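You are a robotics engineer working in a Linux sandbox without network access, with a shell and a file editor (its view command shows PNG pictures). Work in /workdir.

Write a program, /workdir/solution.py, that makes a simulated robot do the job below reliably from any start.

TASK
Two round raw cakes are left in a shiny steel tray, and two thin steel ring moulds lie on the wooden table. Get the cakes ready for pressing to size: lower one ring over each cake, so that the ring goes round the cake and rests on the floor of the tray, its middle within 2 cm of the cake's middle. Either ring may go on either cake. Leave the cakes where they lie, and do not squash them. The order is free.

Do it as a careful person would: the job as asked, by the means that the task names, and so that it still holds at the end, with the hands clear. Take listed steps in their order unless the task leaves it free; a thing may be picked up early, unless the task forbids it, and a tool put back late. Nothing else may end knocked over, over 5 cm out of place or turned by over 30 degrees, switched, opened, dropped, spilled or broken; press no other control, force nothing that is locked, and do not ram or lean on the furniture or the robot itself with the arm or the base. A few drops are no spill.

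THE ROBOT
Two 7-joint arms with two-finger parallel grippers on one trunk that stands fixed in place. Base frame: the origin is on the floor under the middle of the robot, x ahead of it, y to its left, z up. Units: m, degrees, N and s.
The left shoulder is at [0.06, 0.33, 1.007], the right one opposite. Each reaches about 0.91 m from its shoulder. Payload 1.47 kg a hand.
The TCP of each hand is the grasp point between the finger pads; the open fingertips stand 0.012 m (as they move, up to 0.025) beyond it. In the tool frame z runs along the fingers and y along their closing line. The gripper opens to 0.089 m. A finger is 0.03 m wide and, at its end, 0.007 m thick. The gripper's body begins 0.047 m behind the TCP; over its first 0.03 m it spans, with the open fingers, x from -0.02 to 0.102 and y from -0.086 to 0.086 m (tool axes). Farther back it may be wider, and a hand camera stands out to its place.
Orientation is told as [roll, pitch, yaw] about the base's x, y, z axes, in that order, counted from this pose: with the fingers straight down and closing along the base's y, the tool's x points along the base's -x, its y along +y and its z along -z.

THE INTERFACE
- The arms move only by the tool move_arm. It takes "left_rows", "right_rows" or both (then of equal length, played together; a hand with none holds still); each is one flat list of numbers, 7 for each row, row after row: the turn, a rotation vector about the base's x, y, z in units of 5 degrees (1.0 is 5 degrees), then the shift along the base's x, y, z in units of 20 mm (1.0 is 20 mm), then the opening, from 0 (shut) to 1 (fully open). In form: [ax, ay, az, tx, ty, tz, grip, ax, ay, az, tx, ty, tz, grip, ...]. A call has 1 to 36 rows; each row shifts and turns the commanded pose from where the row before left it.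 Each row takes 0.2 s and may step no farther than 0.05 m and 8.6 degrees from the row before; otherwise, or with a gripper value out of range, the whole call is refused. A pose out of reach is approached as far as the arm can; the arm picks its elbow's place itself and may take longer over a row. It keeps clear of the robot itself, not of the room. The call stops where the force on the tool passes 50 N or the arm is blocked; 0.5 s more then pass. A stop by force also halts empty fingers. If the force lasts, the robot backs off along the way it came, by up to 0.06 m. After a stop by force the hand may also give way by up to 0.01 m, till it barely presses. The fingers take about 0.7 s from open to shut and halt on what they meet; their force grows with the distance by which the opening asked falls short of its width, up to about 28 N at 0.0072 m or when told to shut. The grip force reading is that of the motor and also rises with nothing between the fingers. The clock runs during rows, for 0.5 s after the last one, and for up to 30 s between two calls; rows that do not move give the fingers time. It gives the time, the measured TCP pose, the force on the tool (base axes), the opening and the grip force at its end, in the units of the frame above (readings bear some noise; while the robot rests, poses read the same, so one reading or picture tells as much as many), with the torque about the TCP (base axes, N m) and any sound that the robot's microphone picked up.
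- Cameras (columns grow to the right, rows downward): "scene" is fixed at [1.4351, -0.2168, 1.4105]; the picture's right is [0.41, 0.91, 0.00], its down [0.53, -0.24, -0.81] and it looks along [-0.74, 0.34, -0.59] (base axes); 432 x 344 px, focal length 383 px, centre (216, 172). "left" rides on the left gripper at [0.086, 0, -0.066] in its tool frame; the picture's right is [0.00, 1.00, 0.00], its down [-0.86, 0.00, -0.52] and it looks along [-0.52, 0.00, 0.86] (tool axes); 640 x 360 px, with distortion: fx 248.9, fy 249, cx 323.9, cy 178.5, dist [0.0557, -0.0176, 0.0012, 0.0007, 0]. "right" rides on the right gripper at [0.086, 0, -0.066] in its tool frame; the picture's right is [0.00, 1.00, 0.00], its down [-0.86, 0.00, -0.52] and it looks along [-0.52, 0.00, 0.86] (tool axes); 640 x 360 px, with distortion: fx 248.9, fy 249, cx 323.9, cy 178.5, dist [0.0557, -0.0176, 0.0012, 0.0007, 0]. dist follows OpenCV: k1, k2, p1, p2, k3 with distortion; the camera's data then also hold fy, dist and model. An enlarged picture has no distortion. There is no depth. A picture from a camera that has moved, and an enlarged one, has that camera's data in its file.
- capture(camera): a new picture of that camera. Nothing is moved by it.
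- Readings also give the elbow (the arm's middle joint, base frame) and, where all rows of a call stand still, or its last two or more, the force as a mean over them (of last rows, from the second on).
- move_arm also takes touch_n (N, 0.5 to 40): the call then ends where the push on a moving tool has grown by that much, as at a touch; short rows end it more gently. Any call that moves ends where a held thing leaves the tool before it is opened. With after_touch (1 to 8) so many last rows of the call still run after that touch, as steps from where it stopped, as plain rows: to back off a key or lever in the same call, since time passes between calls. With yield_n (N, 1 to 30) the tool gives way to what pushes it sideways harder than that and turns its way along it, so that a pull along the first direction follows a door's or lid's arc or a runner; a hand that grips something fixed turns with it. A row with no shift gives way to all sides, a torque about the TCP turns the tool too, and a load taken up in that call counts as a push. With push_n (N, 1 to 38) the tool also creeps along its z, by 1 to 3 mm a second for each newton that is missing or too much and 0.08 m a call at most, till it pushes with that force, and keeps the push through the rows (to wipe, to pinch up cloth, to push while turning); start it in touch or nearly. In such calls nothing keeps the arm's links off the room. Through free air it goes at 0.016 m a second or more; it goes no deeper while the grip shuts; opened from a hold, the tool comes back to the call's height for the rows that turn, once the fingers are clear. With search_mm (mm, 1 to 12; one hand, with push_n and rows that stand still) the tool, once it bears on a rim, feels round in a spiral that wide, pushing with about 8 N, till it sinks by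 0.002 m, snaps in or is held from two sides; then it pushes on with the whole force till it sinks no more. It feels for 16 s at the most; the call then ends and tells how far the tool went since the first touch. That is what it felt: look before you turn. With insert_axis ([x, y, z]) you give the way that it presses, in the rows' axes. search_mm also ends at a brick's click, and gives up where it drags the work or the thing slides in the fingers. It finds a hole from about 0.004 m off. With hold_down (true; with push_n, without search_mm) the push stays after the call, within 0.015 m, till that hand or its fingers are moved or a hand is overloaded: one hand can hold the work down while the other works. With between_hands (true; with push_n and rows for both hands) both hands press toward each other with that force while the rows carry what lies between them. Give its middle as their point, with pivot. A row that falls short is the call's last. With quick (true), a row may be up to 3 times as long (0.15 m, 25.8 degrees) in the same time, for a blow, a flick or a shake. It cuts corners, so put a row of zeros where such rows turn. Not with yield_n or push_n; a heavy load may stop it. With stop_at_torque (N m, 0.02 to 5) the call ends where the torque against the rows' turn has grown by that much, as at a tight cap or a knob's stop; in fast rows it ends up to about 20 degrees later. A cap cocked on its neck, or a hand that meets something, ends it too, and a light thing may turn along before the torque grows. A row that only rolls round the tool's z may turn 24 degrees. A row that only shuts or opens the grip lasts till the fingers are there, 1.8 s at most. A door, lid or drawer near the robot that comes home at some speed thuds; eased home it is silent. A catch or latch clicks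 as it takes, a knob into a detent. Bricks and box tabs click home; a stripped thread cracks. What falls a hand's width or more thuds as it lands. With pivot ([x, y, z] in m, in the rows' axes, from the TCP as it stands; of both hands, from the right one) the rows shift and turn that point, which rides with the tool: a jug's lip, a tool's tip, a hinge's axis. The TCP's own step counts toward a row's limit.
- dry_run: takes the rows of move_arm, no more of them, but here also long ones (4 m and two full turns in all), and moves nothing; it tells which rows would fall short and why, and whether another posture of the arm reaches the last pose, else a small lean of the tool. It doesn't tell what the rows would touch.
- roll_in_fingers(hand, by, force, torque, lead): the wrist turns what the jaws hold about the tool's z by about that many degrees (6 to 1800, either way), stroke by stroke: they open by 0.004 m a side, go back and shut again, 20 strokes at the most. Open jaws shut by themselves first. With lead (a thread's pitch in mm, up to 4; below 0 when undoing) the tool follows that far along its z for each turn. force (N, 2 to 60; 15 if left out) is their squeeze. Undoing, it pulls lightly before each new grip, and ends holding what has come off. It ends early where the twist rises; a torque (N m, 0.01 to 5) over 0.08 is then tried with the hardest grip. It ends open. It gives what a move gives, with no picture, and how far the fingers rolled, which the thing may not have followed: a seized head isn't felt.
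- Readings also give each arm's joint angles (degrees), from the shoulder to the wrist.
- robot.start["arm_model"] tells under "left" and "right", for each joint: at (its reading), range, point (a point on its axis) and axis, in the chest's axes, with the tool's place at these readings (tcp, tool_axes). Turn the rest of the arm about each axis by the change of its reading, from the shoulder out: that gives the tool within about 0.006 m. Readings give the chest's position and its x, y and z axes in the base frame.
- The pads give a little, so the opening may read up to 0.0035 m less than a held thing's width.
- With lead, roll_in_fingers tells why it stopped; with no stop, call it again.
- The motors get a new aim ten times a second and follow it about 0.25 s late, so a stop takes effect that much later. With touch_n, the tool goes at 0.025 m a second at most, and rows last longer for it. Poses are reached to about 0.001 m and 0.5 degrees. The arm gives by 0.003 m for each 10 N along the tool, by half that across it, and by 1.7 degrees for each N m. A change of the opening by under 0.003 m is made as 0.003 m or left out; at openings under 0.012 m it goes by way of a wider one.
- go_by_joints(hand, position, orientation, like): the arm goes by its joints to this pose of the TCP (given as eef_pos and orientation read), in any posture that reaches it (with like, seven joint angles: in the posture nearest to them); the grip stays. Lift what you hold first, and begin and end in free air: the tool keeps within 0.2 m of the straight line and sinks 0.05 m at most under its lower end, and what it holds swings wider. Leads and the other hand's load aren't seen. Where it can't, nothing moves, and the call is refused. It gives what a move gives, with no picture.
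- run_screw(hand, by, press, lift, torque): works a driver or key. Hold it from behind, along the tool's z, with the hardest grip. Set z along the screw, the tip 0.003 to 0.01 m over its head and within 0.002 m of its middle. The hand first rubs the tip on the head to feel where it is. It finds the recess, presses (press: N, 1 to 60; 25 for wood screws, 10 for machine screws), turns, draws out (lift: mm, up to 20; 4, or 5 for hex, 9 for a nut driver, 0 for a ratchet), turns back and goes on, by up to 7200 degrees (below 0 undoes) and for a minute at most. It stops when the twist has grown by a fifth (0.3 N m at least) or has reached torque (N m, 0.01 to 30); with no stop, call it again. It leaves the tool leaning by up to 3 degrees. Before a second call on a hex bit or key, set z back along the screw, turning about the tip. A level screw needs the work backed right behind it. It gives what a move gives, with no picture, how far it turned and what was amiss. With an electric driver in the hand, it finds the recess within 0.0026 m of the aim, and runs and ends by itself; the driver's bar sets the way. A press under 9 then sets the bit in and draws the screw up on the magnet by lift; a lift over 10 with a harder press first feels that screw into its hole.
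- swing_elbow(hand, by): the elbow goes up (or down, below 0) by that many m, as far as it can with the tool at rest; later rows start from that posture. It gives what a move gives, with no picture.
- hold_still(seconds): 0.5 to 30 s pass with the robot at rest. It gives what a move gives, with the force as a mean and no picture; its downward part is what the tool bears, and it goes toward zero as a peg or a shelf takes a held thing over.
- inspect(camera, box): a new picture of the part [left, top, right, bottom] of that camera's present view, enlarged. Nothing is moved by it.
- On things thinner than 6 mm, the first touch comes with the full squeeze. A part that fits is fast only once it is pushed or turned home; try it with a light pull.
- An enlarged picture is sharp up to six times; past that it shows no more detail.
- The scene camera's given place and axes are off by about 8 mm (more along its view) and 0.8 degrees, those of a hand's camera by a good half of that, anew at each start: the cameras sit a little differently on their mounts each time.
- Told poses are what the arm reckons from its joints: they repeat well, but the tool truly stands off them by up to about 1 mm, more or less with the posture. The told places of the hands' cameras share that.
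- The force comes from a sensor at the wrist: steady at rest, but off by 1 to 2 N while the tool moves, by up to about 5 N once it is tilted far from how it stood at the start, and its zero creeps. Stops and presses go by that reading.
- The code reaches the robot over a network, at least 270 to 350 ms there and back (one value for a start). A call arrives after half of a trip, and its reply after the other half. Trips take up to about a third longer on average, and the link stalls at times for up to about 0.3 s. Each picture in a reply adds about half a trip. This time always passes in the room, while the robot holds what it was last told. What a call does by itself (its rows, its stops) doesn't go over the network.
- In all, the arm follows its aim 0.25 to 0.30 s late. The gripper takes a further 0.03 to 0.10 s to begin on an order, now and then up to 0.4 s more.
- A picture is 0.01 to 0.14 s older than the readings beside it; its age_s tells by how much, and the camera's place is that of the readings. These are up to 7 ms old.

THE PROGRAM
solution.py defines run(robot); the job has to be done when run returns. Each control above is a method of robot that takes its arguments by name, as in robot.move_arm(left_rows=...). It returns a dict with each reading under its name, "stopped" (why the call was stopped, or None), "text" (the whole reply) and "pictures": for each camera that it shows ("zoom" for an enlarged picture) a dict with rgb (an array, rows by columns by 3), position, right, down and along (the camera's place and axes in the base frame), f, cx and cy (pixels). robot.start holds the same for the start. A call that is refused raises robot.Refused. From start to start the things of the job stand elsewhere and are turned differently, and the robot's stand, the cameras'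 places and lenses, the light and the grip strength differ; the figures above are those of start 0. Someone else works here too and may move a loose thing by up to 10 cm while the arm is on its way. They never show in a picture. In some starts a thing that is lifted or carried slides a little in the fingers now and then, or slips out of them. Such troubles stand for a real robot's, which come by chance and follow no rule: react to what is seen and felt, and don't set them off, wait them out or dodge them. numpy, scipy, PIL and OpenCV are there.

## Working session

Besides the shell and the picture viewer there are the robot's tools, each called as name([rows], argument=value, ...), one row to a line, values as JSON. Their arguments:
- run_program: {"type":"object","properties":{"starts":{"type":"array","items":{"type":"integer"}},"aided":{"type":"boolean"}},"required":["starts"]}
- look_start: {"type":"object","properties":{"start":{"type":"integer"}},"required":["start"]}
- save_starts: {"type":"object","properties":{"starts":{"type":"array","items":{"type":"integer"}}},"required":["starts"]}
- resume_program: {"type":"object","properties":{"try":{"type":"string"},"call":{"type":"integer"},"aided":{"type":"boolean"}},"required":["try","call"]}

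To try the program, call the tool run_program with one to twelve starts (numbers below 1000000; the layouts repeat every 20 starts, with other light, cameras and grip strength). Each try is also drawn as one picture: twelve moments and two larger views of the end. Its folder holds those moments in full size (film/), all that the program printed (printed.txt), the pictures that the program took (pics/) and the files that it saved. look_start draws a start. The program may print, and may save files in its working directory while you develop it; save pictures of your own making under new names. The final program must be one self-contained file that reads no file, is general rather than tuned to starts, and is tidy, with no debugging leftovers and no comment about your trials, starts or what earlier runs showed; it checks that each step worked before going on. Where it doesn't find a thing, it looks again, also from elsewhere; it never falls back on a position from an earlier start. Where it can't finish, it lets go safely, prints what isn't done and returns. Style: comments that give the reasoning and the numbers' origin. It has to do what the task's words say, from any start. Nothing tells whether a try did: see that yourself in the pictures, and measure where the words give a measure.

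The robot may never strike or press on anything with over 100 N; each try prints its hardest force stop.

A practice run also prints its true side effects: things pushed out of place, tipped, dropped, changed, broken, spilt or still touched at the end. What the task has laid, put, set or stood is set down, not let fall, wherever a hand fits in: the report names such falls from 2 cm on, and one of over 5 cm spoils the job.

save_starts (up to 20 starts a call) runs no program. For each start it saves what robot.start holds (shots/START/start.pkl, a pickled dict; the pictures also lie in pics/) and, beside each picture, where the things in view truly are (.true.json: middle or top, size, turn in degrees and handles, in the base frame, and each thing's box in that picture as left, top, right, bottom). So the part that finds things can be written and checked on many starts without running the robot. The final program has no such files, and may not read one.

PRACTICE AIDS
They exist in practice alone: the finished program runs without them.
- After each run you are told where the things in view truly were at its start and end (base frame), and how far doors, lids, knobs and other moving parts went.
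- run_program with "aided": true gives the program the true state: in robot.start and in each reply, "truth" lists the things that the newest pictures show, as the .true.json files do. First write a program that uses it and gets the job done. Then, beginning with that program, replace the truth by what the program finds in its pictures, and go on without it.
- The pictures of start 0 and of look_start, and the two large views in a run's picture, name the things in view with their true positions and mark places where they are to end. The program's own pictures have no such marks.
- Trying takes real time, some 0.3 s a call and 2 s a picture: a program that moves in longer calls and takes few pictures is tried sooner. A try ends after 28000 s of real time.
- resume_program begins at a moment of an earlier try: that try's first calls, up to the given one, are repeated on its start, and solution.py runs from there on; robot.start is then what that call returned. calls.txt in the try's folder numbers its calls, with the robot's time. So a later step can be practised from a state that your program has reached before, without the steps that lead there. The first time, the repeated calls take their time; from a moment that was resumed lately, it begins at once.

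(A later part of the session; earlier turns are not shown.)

View /workdir/dev/o.png

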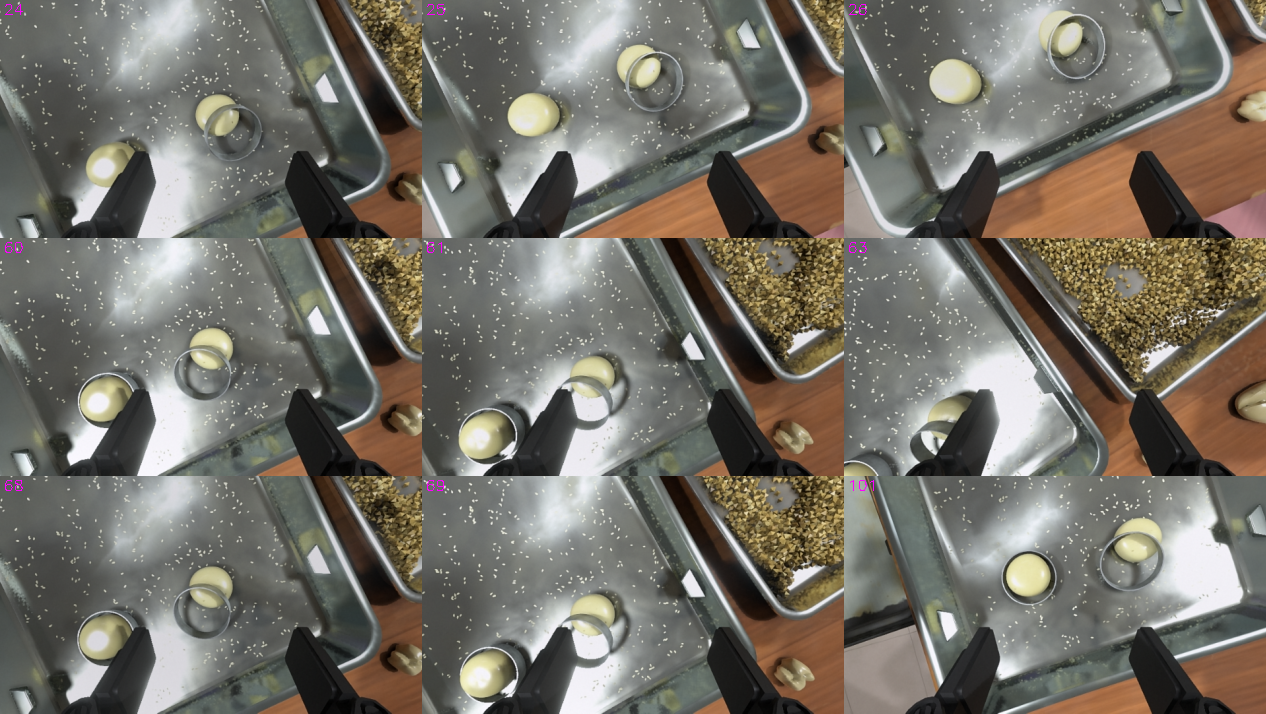

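```bash
cd /workdir && wc -l dev/src.py dev/src_v1.py && sed -n 1,450p dev/src.py
```

```text
  877 dev/src.py
  761 dev/src_v1.py
 1638 total
"""Lower a steel ring mould over each of two raw cakes that lie in a tray.

The cakes lie beyond the reach of a hand that points straight down, so the hand
works leaning outward, with its camera on the upper side.  That camera then
looks straight down and sees the held ring and the cake under it in one
picture.  A ring is taken by its outside, as there is no room for a finger
between ring and cake.  Lengths are in m, angles in degrees, forces in N.
"""
import itertools

import cv2
import numpy as np
from scipy.ndimage import maximum_filter
from scipy.spatial import ConvexHull
from scipy.spatial.transform import Rotation

# Sizes of the things, as measured on them.  Their places are never assumed.
RING_R, RING_WALL, RING_H = 0.0335, 0.0015, 0.014
CAKE_R, CAKE_H = 0.0265, 0.028
CAKE_WAIST = 0.013                  # height of a cake's widest section, which makes its outline
TRAY_RIM, TRAY_FLOOR = 0.046, 0.003  # heights over the table
TABLE_HEIGHTS = np.arange(0.70, 0.83, 0.015)  # a step changes a ring's apparent size by under its wall

UP = np.array([0.0, 0.0, 1.0])


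def direction(heading):
    """Level unit vector(s) for heading(s) counted from the base's x."""
    a = np.radians(heading)
    return np.stack([np.cos(a), np.sin(a), np.zeros_like(a)], axis=-1)


def heading_of(vector):
    return float(np.degrees(np.arctan2(vector[1], vector[0])))


def at_height(point, z):
    return np.array([point[0], point[1], z])


def apart(a, b):
    """Level distance between two points."""
    return float(np.hypot(a[0] - b[0], a[1] - b[1]))


def away_from(others, point, distance=RING_R):
    return all(apart(point, other) > distance for other in others)


# ---------------------------------------------------------------- seeing

class View:
    """A picture with its camera.  Colours are kept as logarithms, so that their
    differences are ratios, which shadow, exposure and colour cast hardly change."""

    def __init__(self, picture, shift):
        self.eye = np.array(picture["position"]) + shift
        self.axes = np.array([picture[k] for k in ("right", "down", "along")])
        self.focal = picture["f"], picture.get("fy", picture["f"])
        self.centre = picture["cx"], picture["cy"]
        self.dist = picture.get("dist", np.zeros(5))
        # A slight blur and an offset of 12 grey levels keep the grain of dark parts down.
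        self.log = np.log(cv2.GaussianBlur(picture["rgb"].astype(np.float32), (0, 0), 0.7) + 12)

    def sample(self, points):
        """Log colours at an (n, m, 3) array of base-frame points; 0 outside the picture."""
        local = ((points - self.eye) @ self.axes.T).astype(np.float32)
        depth = np.maximum(local[..., 2], 1e-3)
        x, y = local[..., 0] / depth, local[..., 1] / depth
        k1, k2, p1, p2, k3 = (float(k) for k in self.dist)
        r2 = np.minimum(x * x + y * y, 3.0)  # the polynomial folds back beyond the corners
        radial = 1 + r2 * (k1 + r2 * (k2 + r2 * k3))
        u = self.focal[0] * (x * radial + 2 * p1 * x * y + p2 * (r2 + 2 * x * x)) + self.centre[0]
        v = self.focal[1] * (y * radial + 2 * p2 * x * y + p1 * (r2 + 2 * y * y)) + self.centre[1]
        return cv2.remap(self.log, u.astype(np.float32), v.astype(np.float32), cv2.INTER_LINEAR,
                         borderMode=cv2.BORDER_CONSTANT)

    def pixel_size(self, point):
        return float((point - self.eye) @ self.axes[2]) / self.focal[0]

    def plan(self, z):
        """The picture redrawn on the level plane at z, where round things have
        their true size: the grid's points, their log colours and the cell size."""
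        height = self.eye[2] - z
        middle = self.eye + self.axes[2] * height / -self.axes[2, 2]
        cell = float(np.clip(height / self.focal[0], 0.0007, 0.0015))
        steps = np.arange(-1.1 * height, 1.1 * height, cell)  # 48 degrees to each side
        x, y = np.meshgrid(middle[0] + steps, middle[1] + steps)
        points = np.dstack([x, y, np.full_like(x, z)])
        return points, self.sample(points), cell


def is_wood(log):
    """Wood has about 1.5 times as much red as green, and green as blue; steel, floor and dough
    have under 1.2 times as much red."""
    return (log[..., 0] - log[..., 1] > 0.22) & (log[..., 1] - log[..., 2] > 0.18)


def yellowness(log):
    """About 0.3 on dough, 0.05 on steel and under 0.1 on wood."""
    return log[..., 1] - log[..., 2] - np.abs(log[..., 0] - log[..., 1])


def arc_means(image, cell, circles):
    """For every grid point, weighted sums of the image's means along twelve arcs of the
    circles round it; circles holds (radius, weight) pairs."""
    half = int(max(r for r, _ in circles) / cell) + 2
    dy, dx = np.mgrid[-half:half + 1, -half:half + 1]
    sector = (np.arctan2(dy, dx) / (2 * np.pi) * 12 % 12).astype(int)
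    means = []
    for k in range(12):
        kernel = np.zeros(dx.shape, np.float32)
        for radius, weight in circles:
            arc = np.maximum(1 - np.abs(np.hypot(dx, dy) - radius / cell), 0) * (sector == k)
            kernel += weight * arc / arc.sum()
        means.append(cv2.filter2D(image, -1, kernel))
    return np.array(means)


def peaks(score, points, cell, least):
    """Local maxima of at least that score, as (score, point), the best first."""
    top = (score >= least) & (score == maximum_filter(score, int(0.04 / cell)))
    return sorted(zip(score[top], points[top]), key=lambda found: -found[0])


def spot_rings(view, support, on_wood=False):
    """Rings that lie at that height, as (score, middle of the top rim).  The rim is a thin line
    that stands out most in blue.  Dividing by the local contrast keeps seeds and crumbs from
    passing for it, and only the weaker two thirds of the arcs count, so that it must go all round."""
    points, log, cell = view.plan(support + RING_H)
    blue = log[..., 2] - cv2.GaussianBlur(log[..., 2], (0, 0), 0.004 / cell)
    blue /= np.sqrt(cv2.GaussianBlur(blue * blue, (0, 0), 0.008 / cell)) + 0.03
    mid, side = RING_R - RING_WALL / 2, max(2.5 * cell, 0.002)
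    ridge = arc_means(blue, cell, [(mid, 1.0), (mid - side, -0.5), (mid + side, -0.5)])
    score = np.sort(ridge, axis=0)[1:9].mean(axis=0)
    if on_wood:
        width = int(RING_R / cell)
        score *= cv2.blur(is_wood(log).astype(np.float32), (width, width)) > 0.5
    return peaks(score, points, cell, 0.8)  # a ring scores about 2, clutter up to 0.6


def spot_cakes(view, floor):
    """Cakes as (score, middle): smooth discs that are yellower than what lies all round them,
    or brighter where the picture is too bright for colour.  Dough that lies on wood is no cake."""
    points, log, cell = view.plan(floor + CAKE_WAIST)
    circles = [(0.6 * CAKE_R, 0.5), (0.85 * CAKE_R, 0.5), (1.2 * CAKE_R, -0.5), (1.4 * CAKE_R, -0.5)]
    green = log[..., 1]
    brighter = 0.2 * np.tanh(2 * arc_means(green, cell, circles)) * (green > np.log(230))
    step = np.maximum(arc_means(yellowness(log), cell, circles), brighter)
    score = np.sort(step, axis=0)[1:7].mean(axis=0)
    disc, around = (int(CAKE_R / cell),) * 2, (int(2.6 * CAKE_R / cell),) * 2
    score *= cv2.blur(np.abs(green - cv2.medianBlur(green, 5)), disc) < 0.025
    score *= cv2.blur((is_wood(log) | (green == 0)).astype(np.float32), around) < 0.15
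    return peaks(score, points, cell, 0.04)


def climb(score, spans, steps):
    """The offsets within the spans that score best, and that score.  The six best
    points of a coarse grid are each followed uphill in ever finer steps."""
    steps = np.array(steps, float)
    grid = np.array(list(itertools.product(*(np.arange(-s, s + d / 2, d) for s, d in zip(spans, steps)))))
    coarse = np.concatenate([score(part) for part in np.array_split(grid, len(grid) // 1000 + 1)])
    best = grid[np.argsort(coarse)[-6:]]
    around = np.array(list(itertools.product((-1, 0, 1), repeat=len(steps)))) * steps
    for scale in (0.5, 0.5, 0.5, 0.25, 0.25, 0.25, 0.12, 0.12):
        tries = best[:, None] + around * scale
        scores = score(tries.reshape(-1, len(steps))).reshape(len(best), -1)
        best = tries[np.arange(len(best)), scores.argmax(axis=1)]
    return best[scores.max(axis=1).argmax()], float(scores.max())


SPOKES = direction(np.arange(72) * 5.0)


def along_arcs(values):
    """Means over 24 short arcs of values that were taken along the spokes."""
    return values.reshape(len(values), 24, 3, *values.shape[2:]).mean(axis=2)


def edge_strength(one_side, other_side):
    """Size of a colour step on each arc, in plain grey levels, since logarithms would draw a
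    blurred edge to its dark side.  The root lets many faint arcs outweigh a few strong ones."""
    step = along_arcs(np.exp(one_side) - np.exp(other_side)) / 100
    return np.sqrt(np.linalg.norm(step, axis=-1) + 0.02)


def fit_ring(view, guess, slack, hinge=None):
    """Fit a ring near a guess of its top rim's middle; its known size gives its distance.
    slack says how far off the guess may be: to the picture's right, down it and along the sight.
    A held ring may also have tipped about the hinge, the fingers' closing line.
    Returns that middle and the tip in degrees, or None if no ring is there."""
    sight = (guess - view.eye) / np.linalg.norm(guess - view.eye)
    across = np.cross(sight, view.axes[0])
    frame = np.array([view.axes[0], across / np.linalg.norm(across), sight])
    pixel = view.pixel_size(guess)

    def score(offsets):
        middle = (guess + offsets[:, :3] @ frame)[:, None]
        spokes, axis, doubt = SPOKES[None], UP, 0
        if hinge is not None:
            tip = Rotation.from_rotvec(offsets[:, 3:] * hinge, degrees=True).as_matrix()
            spokes, axis = SPOKES @ tip.transpose(0, 2, 1), tip[:, None, :, 2]
            doubt = 0.001 * np.abs(offsets[:, 3])  # where the edges are faint, level is likeliest

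        def circle(centre, radius):
            return view.sample(centre + radius * spokes)

        def edge(centre, radius):
            return edge_strength(circle(centre, radius + 0.7 * pixel), circle(centre, radius - 0.7 * pixel))

        rim = edge(middle, RING_R).mean(axis=1) + edge(middle, RING_R - RING_WALL).mean(axis=1)
        # The rim is mostly brighter than both its sides, which tells its two edges apart.
        mid, side = RING_R - RING_WALL / 2, RING_WALL / 2 + 1.5 * pixel
        on, inside, outside = (along_arcs(circle(middle, mid + d)[..., 2]) for d in (0, -side, side))
        line = np.sqrt(np.maximum(on - np.maximum(inside, outside), 0) + 0.02).mean(axis=1)
        # The lower edge shows only where the camera looks at the wall's inside.
        foot = middle - RING_H * axis
        shown = along_arcs(((foot + RING_R * spokes - view.eye) * spokes).sum(axis=-1)) > 0.015
        lower = (edge(foot, RING_R - RING_WALL) * shown).sum(axis=1) / np.maximum(shown.sum(axis=1), 1)
        return (rim + line + 0.5 * lower) / 3.5 - doubt

    if hinge is None:
        best, clear = climb(score, slack, (0.0007, 0.0007, 0.003))
    else:
        best, clear = climb(score, (*slack, 15), (0.0007, 0.0007, 0.002, 3))
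    # A ring's edges score 0.4 to 0.9; wood grain, shadows and seeds 0.2 to 0.3.
    return (guess + best[:3] @ frame, float(best[3:].sum())) if clear > 0.35 else None


def fit_leaning_ring(views, near, support, flat_rings):
    """Search within 8 cm of a point for a ring that leans on something.  Its wall then shows as
    a band of one even colour with an edge to each side; two views tell which way it leans.
    Returns its middle and its axis, or None."""
    # Brightness and two hues; the hues count more, as they differ less.
    channels = np.array([[0.33, 0.33, 0.33], [1.4, -1.4, 0], [-0.7, -0.7, 1.4]], np.float32).T

    def contrast(difference):
        size = np.linalg.norm(difference @ channels, axis=-1)
        return (size / (size + 0.15)).mean(axis=1)  # levels off, so that no few strong edges decide

    def pose(guesses):
        """A guess is a shift in x and y and a level rotation vector; the ring's low edge is on the support."""
        turn = Rotation.from_rotvec(guesses[:, 2:] @ np.eye(2, 3), degrees=True).as_matrix()
        tilt = np.radians(np.hypot(guesses[:, 2], guesses[:, 3]))
        z = support + RING_R * np.sin(tilt) + RING_H / 2 * np.cos(tilt)
        return np.column_stack([near[:2] + guesses[:, :2], z]), turn, np.degrees(tilt)

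    def score(guesses, spokes, gap):
        middle, turn, tilt = pose(guesses)
        # On a cake a ring leans by about 22 degrees, on the tray's wall by 40 to 60.
        likely = (tilt > 12) & (tilt < 72)
        for ring in flat_rings:
            likely &= np.hypot(*(middle - ring)[:, :2].T) > RING_R
        spokes, axis, total = spokes @ turn.transpose(0, 2, 1), turn[:, None, :, 2], 0
        wall = middle[:, None] + (RING_R - RING_WALL / 2) * spokes
        for view in views:
            across = np.cross(wall - view.eye, np.cross(axis, spokes))
            across /= np.linalg.norm(across, axis=-1, keepdims=True)
            half = sum(size / 2 * np.abs((across * way).sum(axis=-1, keepdims=True))
                       for size, way in ((RING_H, axis), (RING_WALL, spokes)))
            on, off = (view.sample(np.hstack([wall + d * across, wall - d * across]))
                       for d in (np.maximum(half - gap, 0), half + gap))
            colour = on.mean(axis=1, keepdims=True)
            likely &= (off[..., 0] > 0).all(axis=1) & ~is_wood(colour[:, 0])
            total += contrast(on - off) - contrast(on - colour)
        return np.where(likely, total / len(views), -1)

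    rough, _ = climb(lambda guesses: score(guesses, SPOKES[::4], 0.002), (0.08, 0.08, 60, 60), (0.004, 0.004, 10, 10))
    fine, clear = climb(lambda steps: score(rough + steps, SPOKES, 0.001), (0.002, 0.002, 6, 6), (0.001, 0.001, 3, 3))
    middle, turn, _ = pose((rough + fine)[None])
    return (middle[0], turn[0, :, 2]) if clear > 0.07 else None  # a ring scores 0.12 to 0.3, the tray's wall 0.04


def fit_cake(view, guess):
    """Fit a circle to a cake's outline near the guess.  Returns its middle, or None if the
    outline is not a cake's: a mirror image in the tray's wall is smaller, a glint is not yellow."""
    def sides(offsets, gap):
        middle, radius = (guess + offsets * [1, 1, 0])[:, None], CAKE_R + offsets[:, 2, None, None]
        inside, outside = (view.sample(middle + (radius + d) * SPOKES) for d in (-gap, gap))
        # Colour bleeds into the dark gap between cake and ring; 50 more grey levels mute it there.
        inner, outer = (yellowness(np.log(np.exp(side) + 50)) for side in (inside, outside))
        return inside, outside, along_arcs(inner - outer)

    def score(offsets):
        # A hand-made cake is out of round by about 1 mm, so the step is taken across that much.
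        inside, outside, yellower = sides(offsets, 0.001)
        return (np.sqrt(np.maximum(yellower, 0) + 0.008) + 0.26 * edge_strength(inside, outside)).mean(axis=1)

    best, _ = climb(score, (0.006, 0.006, 0.003), (0.001, 0.001, 0.001))
    yellow_share = (sides(best[None], 0.002)[2] > 0.045).mean()
    return guess + best * [1, 1, 0] if yellow_share > 0.65 and best[2] > -0.0022 else None


def largest_patch(mask):
    count, labels, stats, _ = cv2.connectedComponentsWithStats(mask.astype(np.uint8))
    return labels == 1 + stats[1:, cv2.CC_STAT_AREA].argmax() if count > 1 else mask


def inside_by(outline, points):
    """How far points lie inside a convex outline."""
    return -(points[..., :2] @ outline.equations[:, :2].T + outline.equations[:, 2]).max(axis=-1)


def obstacles(view, table, outline):
    """Points on the edges of whatever stands on the table, seen as breaks in the wood."""
    points, log, cell = view.plan(table)
    # Deep shadow has no colour and a glint on the wood is pale: both count as bare table.
    bare = (log[..., 0] - log[..., 1] > 0.17) | (log.max(axis=2) < np.log(60))
    gap = np.ones((int(0.008 / cell),) * 2, np.uint8)  # closes the rings, which are dealt with apart
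    bare = largest_patch(cv2.morphologyEx(bare.astype(np.uint8), cv2.MORPH_CLOSE, gap)).astype(np.uint8)
    edge = points[cv2.dilate(bare, np.ones((3, 3), np.uint8)) > bare]
    right, down, along = ((edge - view.eye) @ view.axes.T).T
    behind_fingers = (down > 0.1 * along) & (np.abs(right) > 0.3 * along)
    edge = edge[(inside_by(outline, edge) > 0.02) & ~behind_fingers]
    # An edge as high as the tray's rim truly lies nearer to the camera than it seems.
    return np.vstack([edge, edge + (view.eye - edge) * TRAY_RIM / (view.eye[2] - table)])


# ---------------------------------------------------------------- moving

FULL_OPENING = 0.089
# 8 mm short of the ring gives the full squeeze, yet fingers that lose it halt clear of a cake.
RING_OPENING = 2 * RING_R - 0.008
LEAN = 31.0                  # the hand camera's own slant: at this lean it looks straight down
LEANS = (LEAN, 36.0, 41.0)   # each step adds 15 mm of reach; past these the hand's back nears the tray's rim
TRAVEL = 0.10                # the TCP's height over the table that clears the tray by 3 cm
FINGERS_DOWN = np.diag([-1.0, 1.0, -1.0])      # the tool's axes at orientation [0, 0, 0]
CAMERA_IN_TOOL = np.array([0.086, 0.0, -0.066])
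ELBOW_OUT = [60, 20, -45, 115, 45, 45, -40]    # a posture far from every joint's limit, for either arm


class Setback(Exception):
    """A step did not work; the message says how."""


def leaning(heading, lean):
    """Tool axes with the fingers leaning toward the heading and the camera on the upper side."""
    ahead, a = direction(heading), np.radians(lean)
    x, z = np.cos(a) * ahead + np.sin(a) * UP, np.sin(a) * ahead - np.cos(a) * UP
    return np.column_stack([x, np.cross(z, x), z])


def turned(axes, about, degrees):
    return Rotation.from_rotvec(about * degrees, degrees=True).as_matrix() @ axes


def turn_between(start, end):
    return Rotation.from_matrix(end @ start.T).as_rotvec(degrees=True)


def fingertip_drop(opening, axes):
    """How far the lowest corner of a 30 mm wide fingertip lies under the TCP.  The fingers swing
    on 55 mm links, which carries the tips from 12 mm beyond the TCP (open) to 25 mm (shut)."""
    aside = 0.0355 - (FULL_OPENING - opening) / 2
    beyond = np.sqrt(0.055 ** 2 - aside ** 2) - 0.030
    return beyond * abs(axes[2, 2]) + 0.015 * abs(axes[2, 0])


class Hand:
    """One arm with its gripper and camera."""

    def __init__(self, robot, side):
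        self.robot, self.side = robot, side
        self.shoulder = np.add(robot.start["chest position"], robot.start["arm_model"][side]["point"][0])
        self.outward = 1 if side == "left" else -1
        self.mount = np.zeros(3)  # what the camera's told place is off by, in tool axes
        self.calibrated = False
        self.opening = FULL_OPENING
        self.read(robot.start)
        self.aim = self.pos, self.axes

    def read(self, reply):
        self.pos = np.array(reply[self.side + "_eef_pos"])
        angles = reply[self.side + "_orientation"]
        self.axes = Rotation.from_euler("xyz", angles, degrees=True).as_matrix() @ FINGERS_DOWN
        self.width = reply[self.side + "_width"]

    def look(self):
        return View(self.robot.capture(camera=self.side)["pictures"][self.side], self.axes @ self.mount)

    def holds_ring(self):
        return self.opening < FULL_OPENING and abs(self.width - 2 * RING_R) < 0.004

    def heading_to(self, point):
        return heading_of(point - self.shoulder)

    def reaches(self, pos, axes):
        """From the arm's model: the wrist lies 0.247 behind the TCP and 0.076 off
        the tool's axis, and the stretched arm spans 0.649, of which 9 mm are spared."""
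        gap = self.shoulder - (pos - 0.247 * axes[:, 2])
        along = gap @ axes[:, 2]
        return np.hypot(along, np.sqrt(gap @ gap - along ** 2) - 0.076) < 0.640

    def send(self, pos, axes, step, touch=None):
        """One straight move in rows of that length; returns why it stopped, or None.  Rows count
        from the last aim, so that is tracked; the measured pose strays from it by 1 mm."""
        had_ring = self.holds_ring()
        shift, turn = pos - self.aim[0], turn_between(self.aim[1], axes)
        count = int(max(1, np.ceil(np.linalg.norm(shift) / step), np.ceil(np.linalg.norm(turn) / 8)))
        row = [float(v) for v in (*turn / count / 5, *shift / count / 0.02, self.opening / FULL_OPENING)]
        stopped = None
        while count and not stopped:
            rows = min(count, 36)
            count -= rows
            reply = self.robot.move_arm(**{self.side + "_rows": row * rows}, **({"touch_n": touch} if touch else {}))
            self.read(reply)
            stopped = reply["stopped"]
        miss, twist = self.pos - pos, turn_between(axes, self.axes)
        trust = 1.0 if stopped or np.linalg.norm(miss) > 0.003 or np.linalg.norm(twist) > 1.5 else 0.25
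        self.aim = pos + trust * miss, turned(axes, twist, trust)
        if had_ring and self.opening < FULL_OPENING and not self.holds_ring():
            raise Setback("the ring slipped out of the fingers")
        return stopped

    def go(self, pos, axes=None, step=0.04):
        """Move through free air, and make sure of having arrived."""
        axes = self.aim[1] if axes is None else axes
        for _ in range(3):
            stopped = self.send(pos, axes, step)
            if stopped:
                raise Setback(f"the {self.side} arm {stopped}")
            if np.linalg.norm(self.pos - pos) < 0.003 and np.linalg.norm(turn_between(axes, self.axes)) < 1.5:
                return
        raise Setback(f"the {self.side} arm falls short of {np.round(pos, 3)}")

    def feel_toward(self, pos, step):
        """Move until something is touched; tells whether it was.  3 N is just over the sensor's error."""
        return self.send(pos, self.aim[1], step, touch=3.0) is not None

    def set_opening(self, opening):
        self.opening = opening
        self.send(*self.aim, step=1.0)

    def shut_on_ring(self):
        self.set_opening(RING_OPENING)
        if not self.holds_ring():
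            raise Setback("the fingers did not shut on the ring")

    def rise_to(self, z):
        if self.pos[2] < z - 0.005:
            self.go(at_height(self.aim[0], z), step=0.02)

    def pose_over(self, point, z):
        """The pose that puts the camera at height z over a point, or as near to that as is in reach."""
        heading = self.heading_to(point)
        axes = leaning(heading, LEAN)
        pos = at_height(point, z) - axes @ CAMERA_IN_TOOL
        while not self.reaches(pos, axes) and apart(pos, self.shoulder) > 0.3:
            pos = pos - 0.01 * direction(heading)
        return pos, axes
```

```bash
cd /workdir && sed -n 451,900p dev/src.py
```

```text
    def look_from_over(self, point, z):
        self.go(*self.pose_over(point, z))
        return self.look()

    def unfold(self, point, z):
        """Take up the working posture, so that the arm's start posture has no say in what follows."""
        pos, axes = self.pose_over(point, z)
        self.rise_to(pos[2])
        angles = Rotation.from_matrix(axes @ FINGERS_DOWN).as_euler("xyz", degrees=True)
        try:
            self.read(self.robot.go_by_joints(hand=self.side, position=pos.tolist(),
                                              orientation=angles.tolist(), like=ELBOW_OUT))
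            self.aim = self.pos, self.axes
        except self.robot.Refused:
            self.go(pos, axes)

    def park(self):
        """Wait above shoulder height on the hand's own side, out of the other arm's way and sight."""
        self.rise_to(self.shoulder[2] - 0.05)
        self.go(self.shoulder + [0.33, 0.09 * self.outward, 0.11])


# ---------------------------------------------------------------- the job

# Camera places that cover what the arms can reach, the middle first.  From 1.2 m a
# picture spans about 1.1 by 0.6 m of a table, and a ring is still 38 pixels wide.
SURVEY = np.array([(0.50, -0.08, 1.20), (0.68, 0.02, 1.20), (0.72, -0.12, 1.08), (0.62, 0.12, 1.08),
                   (0.40, 0.04, 1.10), (0.55, -0.30, 1.15)])
MOVED_AT_MOST = 0.12  # another person may move a thing by 0.10


class Job:
    def __init__(self, robot):
        self.hands = [Hand(robot, "right"), Hand(robot, "left")]
        self.hand = self.hands[0]
        self.table = None       # height of the table's top
        self.outline = None     # its convex outline
        self.walls = None       # edges of what stands on it
        self.cakes = []
        self.loose = []         # rings that lie flat and are still to be placed, by their top rims' middles
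        self.placed = []        # rings that have been set down round a cake
        self.put_back = None    # place and tool axes for laying the held ring down again
        self.free_spot = None   # the last place on the table from which a ring was taken
        self.lost_at = None     # where the fingers last parted from a ring that was not in its place
        self.regrips = 0
        self.vain_surveys = 0

    @property
    def floor(self):
        return self.table + TRAY_FLOOR

    def ring_missing(self):
        return len(self.loose) + len(self.placed) < 2

    def take_over(self, hand):
        """Let that hand work, with the other one out of the way."""
        next(other for other in self.hands if other is not hand).park()
        self.hand = hand
        hand.unfold(SURVEY[0], SURVEY[0][2])

    # ---- finding things

    def look_closely_at(self, point):
        self.hand.rise_to(self.table + TRAVEL)
        return self.hand.look_from_over(point, self.table + 0.22)

    def loose_rings(self, view):
        """Rings that lie flat on the table or on the tray's floor, other than those placed.  Until the
        camera is calibrated the table's height is only good to 2 cm, so more heights are tried."""
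        offsets = (0.0, TRAY_FLOOR) if self.hand.calibrated else np.arange(-0.02, 0.021, 0.005)
        spots = [spot for offset in offsets for spot in spot_rings(view, self.table + offset)]
        rings = []
        for _, point in sorted(spots, key=lambda spot: -spot[0]):
            if away_from(rings + self.placed, point) and inside_by(self.outline, point) > -0.01:
                rings.append(point)
        return rings

    def note_rings(self, view, sure_within=0.0):
        """Add the loose rings that a view shows, and forget those that it would have had to show."""
        seen = self.loose_rings(view)
        self.loose = seen + [r for r in self.loose if away_from(seen, r) and apart(r, view.eye) > sure_within]

    def survey(self):
        """Look over the table from one place after another, until both cakes and both rings are found."""
        self.loose, views, wood, refuted = [], [], [], []
        for count, place in enumerate(SURVEY, 1):
            views.append(self.hand.look_from_over(place, place[2]))
            if self.table is None:
                # The height at which a ring on wood has its true size is the table's.
                spots = [(score, z) for z in TABLE_HEIGHTS for score, _ in spot_rings(views[-1], z, on_wood=True)]
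                self.table = max(spots)[1] if spots else None
            if self.table is None or count < 2:  # one view may be spoilt by glare or the fingers
                continue
            fresh = views[len(wood):]
            for view in fresh:
                points, log, _ = view.plan(self.table)
                wood.append(points[largest_patch(is_wood(log))][:, :2])
            self.outline = ConvexHull(np.vstack(wood))
            self.walls = np.vstack([obstacles(view, self.table, self.outline) for view in views])
            for view in fresh:
                self.note_rings(view)
            spots = [spot for view in fresh for spot in spot_cakes(view, self.floor)]
            for _, point in sorted(spots, key=lambda spot: -spot[0])[:6]:
                if (len(self.cakes) < 2 and inside_by(self.outline, point) > CAKE_R
                        and away_from(self.cakes + refuted, point, 1.5 * CAKE_R)):
                    cake = self.cake_in(self.look_closely_at(point), point, 0.03, self.cakes)
                    (refuted if cake is None else self.cakes).append(point if cake is None else cake)
            if len(self.cakes) == 2 and not self.ring_missing():
                return
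        self.vain_surveys += 1

    def find_lost_ring(self):
        """A ring that has slipped out mostly lies flat, but it may lean on the tray's wall or on
        a cake.  The arm runs on for some 5 cm after a slip, so the search begins behind the hand."""
        ahead = direction(self.hand.heading_to(self.lost_at) + 60 * self.vain_surveys)
        for along in (-0.03, -0.13, 0.07):
            near, views = self.lost_at + along * ahead, []
            for shift in (0.02, -0.04):
                views.append(self.look_closely_at(near + shift * ahead))
                self.note_rings(views[-1])
                if not self.ring_missing():
                    return
            fit = fit_leaning_ring(views, near, self.table + TRAY_FLOOR / 2, self.loose + self.placed)
            if fit is not None:
                self.lay_flat(*fit)
                self.note_rings(self.look_closely_at(self.free_spot))
                if self.ring_missing():
                    raise Setback("the fallen ring does not lie flat yet")
                return

    def cake_in(self, view, near, within, others):
        """The cake in a close view that lies nearest to where it is expected, or None."""
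        spots = [point for _, point in spot_cakes(view, self.floor)] + [at_height(near, self.floor + CAKE_WAIST)]
        for point in sorted(spots, key=lambda spot: apart(spot, near)):
            if apart(point, near) < within and away_from(others, point, 1.5 * CAKE_R):
                cake = fit_cake(view, point)
                if cake is not None:
                    return cake
        return None

    def track_cake(self, view, near):
        """Measure anew the cake that lay nearest to a point."""
        self.cakes.sort(key=lambda cake: apart(cake, near))
        cake = self.cake_in(view, self.cakes.pop(0), MOVED_AT_MOST, self.cakes)
        if cake is None:
            raise Setback("a cake is not to be seen where it lay")
        self.cakes.append(cake)
        return cake

    def check_placed(self, ring):
        """Make sure that a placed ring lies round its cake and flat on the tray's
        floor; returns how far their middles are apart."""
        view = self.look_closely_at(ring)
        cake = self.track_cake(view, ring)
        seat = at_height(cake, self.floor + RING_H)
        fit = fit_ring(view, seat, (0.009, 0.009, 0.012))
        # A ring that is caught on the cake's shoulder has its middle 7 mm or more too high.
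        if fit is None or abs(fit[0][2] - seat[2]) > 0.005:
            self.placed = [other for other in self.placed if other is not ring]
            self.lost_at = ring
            raise Setback("a ring is not seen lying round its cake")
        return apart(fit[0], cake)

    def measure_ring(self, near, within):
        """Take a picture and fit the loose ring that lies within that distance of a point."""
        view = self.hand.look()
        spots = [ring for ring in self.loose_rings(view) if apart(ring, near) < within]
        fit = fit_ring(view, min(spots, key=lambda ring: apart(ring, near)) if spots else near, (0.002, 0.002, 0.009))
        if fit is None:
            raise Setback("the ring is no longer where it lay")
        return fit[0]

    def measure_held(self, view, in_tool):
        """The held ring's place and tip, given its last place in tool axes; it may have slid down."""
        hand = self.hand
        fit = fit_ring(view, hand.pos + hand.axes @ in_tool - 0.003 * UP, (0.0021, 0.007, 0.010), hand.axes[:, 1])
        if fit is None:
            raise Setback("the ring is not to be seen in the fingers")
        return fit

    def calibrate(self, ring, axes):
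        """The camera sits up to 1 cm off its told place.  Swing the hand about the ring: that
        error swings with it while the ring stays put, which tells the two apart."""
        hand = self.hand
        offset = axes.T @ (UP * (TRAVEL - RING_H))
        ahead = np.cross(UP, axes[:, 1])
        seen, poses = [], []
        for about, degrees in ((UP, 30), (ahead, 20), (UP, -30), (ahead, -20), (UP, 0)):
            swung = turned(axes, about, degrees)
            if hand.reaches(ring + swung @ offset, swung):
                hand.go(ring + swung @ offset, swung)
                seen.append(self.measure_ring(ring, 0.025))
                poses.append(hand.axes)
        # ring = seen + pose @ error, for each pose; a weak pull toward no error keeps it well posed.
        matrix = np.vstack([np.hstack([np.eye(3), -pose]) for pose in poses] + [0.1 * np.eye(6)[3:]])
        target = np.concatenate(seen + [np.zeros(3)])
        solution = np.linalg.lstsq(matrix, target, rcond=None)[0]
        if np.abs(matrix @ solution - target).max() > 0.003:  # thrice the arm's own error
            raise Setback("the ring moved while the camera was being calibrated")
        hand.mount += solution[3:]
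        hand.calibrated = True
        if self.free_spot is None:  # no touch has measured the table yet
            self.table = solution[2] - RING_H
        return solution[:3]

    # ---- planning

    def clear_axes(self, hand, target, lean, walls):
        """The tool axes, in reach at a ring or cake, that leave the open fingers most room.
        None if there are none, or if a finger would come down on another ring or a cake."""
        others = [p for p in self.loose + self.cakes if apart(p, target) > CAKE_R]
        natural, best = hand.heading_to(target), (-np.inf, None)
        for swing in range(-60, 61, 4):
            axes, ahead = leaning(natural + swing, lean), direction(natural + swing)

            def room(points, back, wide):
                """Distance to the ground under the fingers, negative within it."""
                offset = np.reshape(points, (-1, 3)) - target
                along, aside = offset @ ahead, np.abs(offset @ axes[:, 1])
                out = np.array([np.maximum(-back - along, along - 0.022), np.maximum(RING_R - aside, aside - wide)])
                distance = np.where((out < 0).all(axis=0), out.max(axis=0), np.hypot(*np.maximum(out, 0)))
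                return distance.min(initial=1.0)

            # The leaning fingers spread back and outward with height: first their
            # extent at a ring's height, then at the tray rim's.
            to_things, to_walls = room(others, 0.016, 0.054) - RING_R, room(walls, 0.04, 0.075)
            tips = target + np.outer((-0.048, 0.048), axes[:, 1])
            if (to_things > 0 and inside_by(self.outline, tips).max() > 0.012  # one tip must find the table
                    and all(hand.reaches(at_height(target + 0.012 * ahead, self.table + z), axes)
                            for z in (0.02, TRAVEL))):
                # More than 3 cm of room gains nothing, and a swing of 10 degrees has to win 1 mm.
                merit = min(2 * to_things, to_walls, 0.03) - 0.0001 * abs(swing)
                best = max(best, (merit, axes), key=lambda choice: choice[0])
        return best[1]

    def plan_transfer(self):
        """Hand, lean, ring and cake: the working hand, the least lean and the shortest way that will do."""
        bare = [cake for cake in self.cakes if away_from(self.placed, cake)]
        if not bare or not self.loose:
            raise Setback("no loose ring is found" if bare else "no bare cake is found")
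        pairs = sorted(itertools.product(self.loose, bare), key=lambda pair: apart(*pair))
        hands = sorted(self.hands, key=lambda hand: hand is not self.hand)
        for hand, pair, lean in itertools.product(hands, pairs, LEANS):
            if all(self.clear_axes(hand, target, lean, self.walls) is not None for target in pair):
                return hand, lean, *pair
        self.loose = []
        self.vain_surveys += 1
        raise Setback("no hand can take a ring to a cake")

    # ---- doing

    def grip_ring(self, ring, lean):
        """Take the ring that lies at or near that place; returns its place in tool axes."""
        hand = self.hand
        # From a little behind the ring, the fingers hide none of its surroundings.
        view = hand.look_from_over(ring - 0.04 * direction(hand.heading_to(ring)), self.table + 0.30)
        self.note_rings(view, sure_within=0.12)
        if away_from(self.loose, ring, 0.02):
            raise Setback("the ring has been moved")
        ring = min(self.loose, key=lambda other: apart(other, ring))
        axes = self.clear_axes(hand, ring, lean, obstacles(view, self.table, self.outline))
        if axes is None:
            raise Setback("the fingers have no room at the ring")
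        hand.go(at_height(ring, self.table + TRAVEL), axes)
        ring = self.measure_ring(ring, 0.02)
        if not hand.calibrated:
            ring = self.calibrate(ring, axes)

        # The ring may be moved at any time: look again just above it, and once more around it.
        open_drop = fingertip_drop(FULL_OPENING, axes)
        if hand.feel_toward(at_height(ring, ring[2] + open_drop + 0.015), 0.005):
            raise Setback("something is in the fingers' way")
        ring = self.measure_ring(ring, 0.008)
        touched = hand.feel_toward(at_height(ring, ring[2] - RING_H + open_drop - 0.008), 0.002)
        ring = self.measure_ring(ring, 0.008)
        support = hand.pos[2] - open_drop
        error = support + RING_H - ring[2]
        if not touched or abs(error) > 0.007:  # half a ring's height
            raise Setback("the fingertips did not come down beside the ring")
        # The touch is a better measure of height than the camera, so it corrects that.
        hand.mount += hand.axes.T @ (error * UP)
        ring = ring + error * UP
        if self.free_spot is None or support < self.table + TRAY_FLOOR / 2:
            self.table, self.free_spot = support, ring

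        # The tips end 1 mm over the table, for the deepest hold on the low wall.
        hand.go(at_height(ring, support + fingertip_drop(2 * RING_R, axes) + 0.001), axes)
        self.loose = [other for other in self.loose if apart(other, ring) > RING_R]
        self.put_back = ring, axes
        hand.shut_on_ring()
        return hand.axes.T @ (ring - hand.pos) * [1, 0, 1]  # shutting centres it between the fingers

    def lift_ring(self, in_tool):
        """Lift the ring over the height of the tray's rim, with 12 mm to spare for a slide.  A ring
        that has slid hangs by its last few mm, so it is better taken afresh, up to three times."""
        hand = self.hand
        clear = self.table + TRAY_RIM + 0.012 + RING_H
        hand.rise_to(clear - (hand.axes @ in_tool)[2])
        ring, tip = self.measure_held(hand.look(), in_tool)
        slid = np.linalg.norm(ring - hand.pos - hand.axes @ in_tool)
        if (slid > 0.0035 or abs(tip) > 8) and self.regrips < 3:
            self.regrips += 1
            raise Setback("the ring has shifted in the fingers")
        return hand.axes.T @ (ring - hand.pos), clear

    def set_ring(self, cake, in_tool, height, lean):
        """Carry the ring to a cake, with its top at that height, and lower it round the cake."""
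        hand = self.hand
        for _ in range(3):  # follows a cake that has been moved
            expected = cake
            axes = self.clear_axes(hand, expected, lean, self.walls)
            if axes is None:
                raise Setback("the cake lies out of the hand's reach")
            # From 12 mm beyond the cake, the camera sees all of it through the ring.
            beyond = at_height(expected, height) + 0.012 * np.cross(UP, axes[:, 1])
            hand.go(beyond - axes @ in_tool, axes, step=0.03)
            view = hand.look()
            cake = self.track_cake(view, expected)
            if apart(cake, expected) < 0.012:
                break
        ring, tip = self.measure_held(view, in_tool)

        # Ring and cake are measured in one picture, so the camera's errors cancel.  The ring has
        # 5 mm of play to each side; it goes down only once it is within 2 mm of the middle.
        above = self.floor + CAKE_H + 0.006 + RING_H
        for _ in range(6):
            in_tool = hand.axes.T @ (ring - hand.pos)
            if abs(tip) > 5:
                axes = turned(axes, axes[:, 1], -tip)
            hand.rise_to(above - (axes @ in_tool)[2])
            hand.go(at_height(cake, above) - axes @ in_tool, axes, step=0.02)
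            view = hand.look()
            cake = self.track_cake(view, cake)
            ring, tip = self.measure_held(view, in_tool)
            if apart(ring, cake) > 0.002 or abs(tip) > 8:
                continue
            # At 6 mm a second, the arm's lag adds too little to the touch to dent a cake.
            in_tool = hand.axes.T @ (ring - hand.pos)
            hand.feel_toward(at_height(cake, self.floor + RING_H - 0.005) - hand.axes @ in_tool, 0.0012)
            ring, tip = self.measure_held(hand.look(), in_tool + hand.axes.T @ (0.003 * UP))
            if ring[2] - RING_H < self.floor + 0.004:
                hand.set_opening(FULL_OPENING)
                self.placed.append(ring)
                return
        raise Setback("the ring would not go down round the cake")

    def lay_flat(self, middle, axis):
        """Take a leaning ring by the ends of its level diameter, and lay it on the table."""
        hand = self.hand
        downhill = direction(heading_of(axis))
        outward = np.sign(downhill @ (middle - hand.shoulder))  # 1 if the far side is the low one
        # A steep hand passes the tray's rim best; leaning or swinging it is for reach.
        for swing, lean in itertools.product((0, -20, 20), (15.0, *LEANS)):
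            axes = leaning(heading_of(outward * downhill) + swing, lean)
            # The pads reach 7 mm past the ring's middle and keep 6 mm off what it leans on.
            pos = middle + 0.006 * downhill - 0.012 * axes[:, 2]
            pos[2] = max(pos[2], self.floor + fingertip_drop(2 * RING_R, axes) + 0.001)
            over = at_height(pos, self.table + TRAVEL)
            if hand.reaches(pos, axes) and hand.reaches(over, axes):
                break
        else:
            raise Setback("the fallen ring is out of reach")
        hand.go(over, axes)
        if hand.feel_toward(pos, 0.002):
            raise Setback("something is in the fingers' way")
        # A change of lean levels the ring as far as the hand stays clear of the table.
        level = np.clip(lean + outward * np.degrees(np.arccos(axis[2])), 0, LEANS[-1])
        self.put_back = self.free_spot, leaning(hand.heading_to(self.free_spot), level)
        hand.shut_on_ring()
        self.let_go()

    def let_go(self):
        """Lay a ring that is still held down again, open the fingers and rise clear."""
        hand = self.hand
        if hand.holds_ring():
            place, axes = self.put_back
            try:
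                if apart(hand.pos, place) > 0.01:
                    hand.rise_to(self.table + TRAVEL)
                    hand.go(at_height(place, self.table + TRAVEL), axes, step=0.03)
                hand.feel_toward(at_height(place, self.table + fingertip_drop(2 * RING_R, axes) - 0.004), 0.003)
            except Setback as setback:
                print(f"Setback: {setback}.")
        if hand.opening < FULL_OPENING:
            self.lost_at = hand.pos
            hand.set_opening(FULL_OPENING)
        if self.table is not None:
            hand.rise_to(self.table + TRAVEL)

    def advance(self):
        """Bring one more ring to its cake; returns whether the job is then done."""
        if self.ring_missing() and self.lost_at is not None:
            self.find_lost_ring()
        if self.ring_missing() or len(self.cakes) < 2:
            self.survey()
        if len(self.placed) < 2:
            hand, lean, ring, cake = self.plan_transfer()
            if hand is not self.hand:
                self.take_over(hand)
            self.set_ring(cake, *self.lift_ring(self.grip_ring(ring, lean)), lean)
        if len(self.cakes) < len(self.placed):
            raise Setback("a cake is not found")
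        gaps = [1000 * self.check_placed(ring) for ring in self.placed[::-1]]
        if len(gaps) == 2:
            print(f"Both rings lie round their cakes, {gaps[0]:.0f} and {gaps[1]:.0f} mm off the middle.")
        return len(gaps) == 2


def run(robot):
    job = Job(robot)
    done = False
    try:
        job.take_over(job.hand)
        for _ in range(24):  # two rounds do the job; the rest are for setbacks
            try:
                done = job.advance()
            except (Setback, robot.Refused) as setback:
                print(f"Setback: {setback}.")
                job.let_go()
            if done or job.vain_surveys >= 3:
                break
        job.hand.rise_to(job.hand.shoulder[2])
    except (Setback, robot.Refused) as setback:
        print(f"Stopping: {setback}.")
    if not done:
        print(f"Not done: {len(job.placed)} of the 2 rings are set round a cake, and the result is unchecked.")
```

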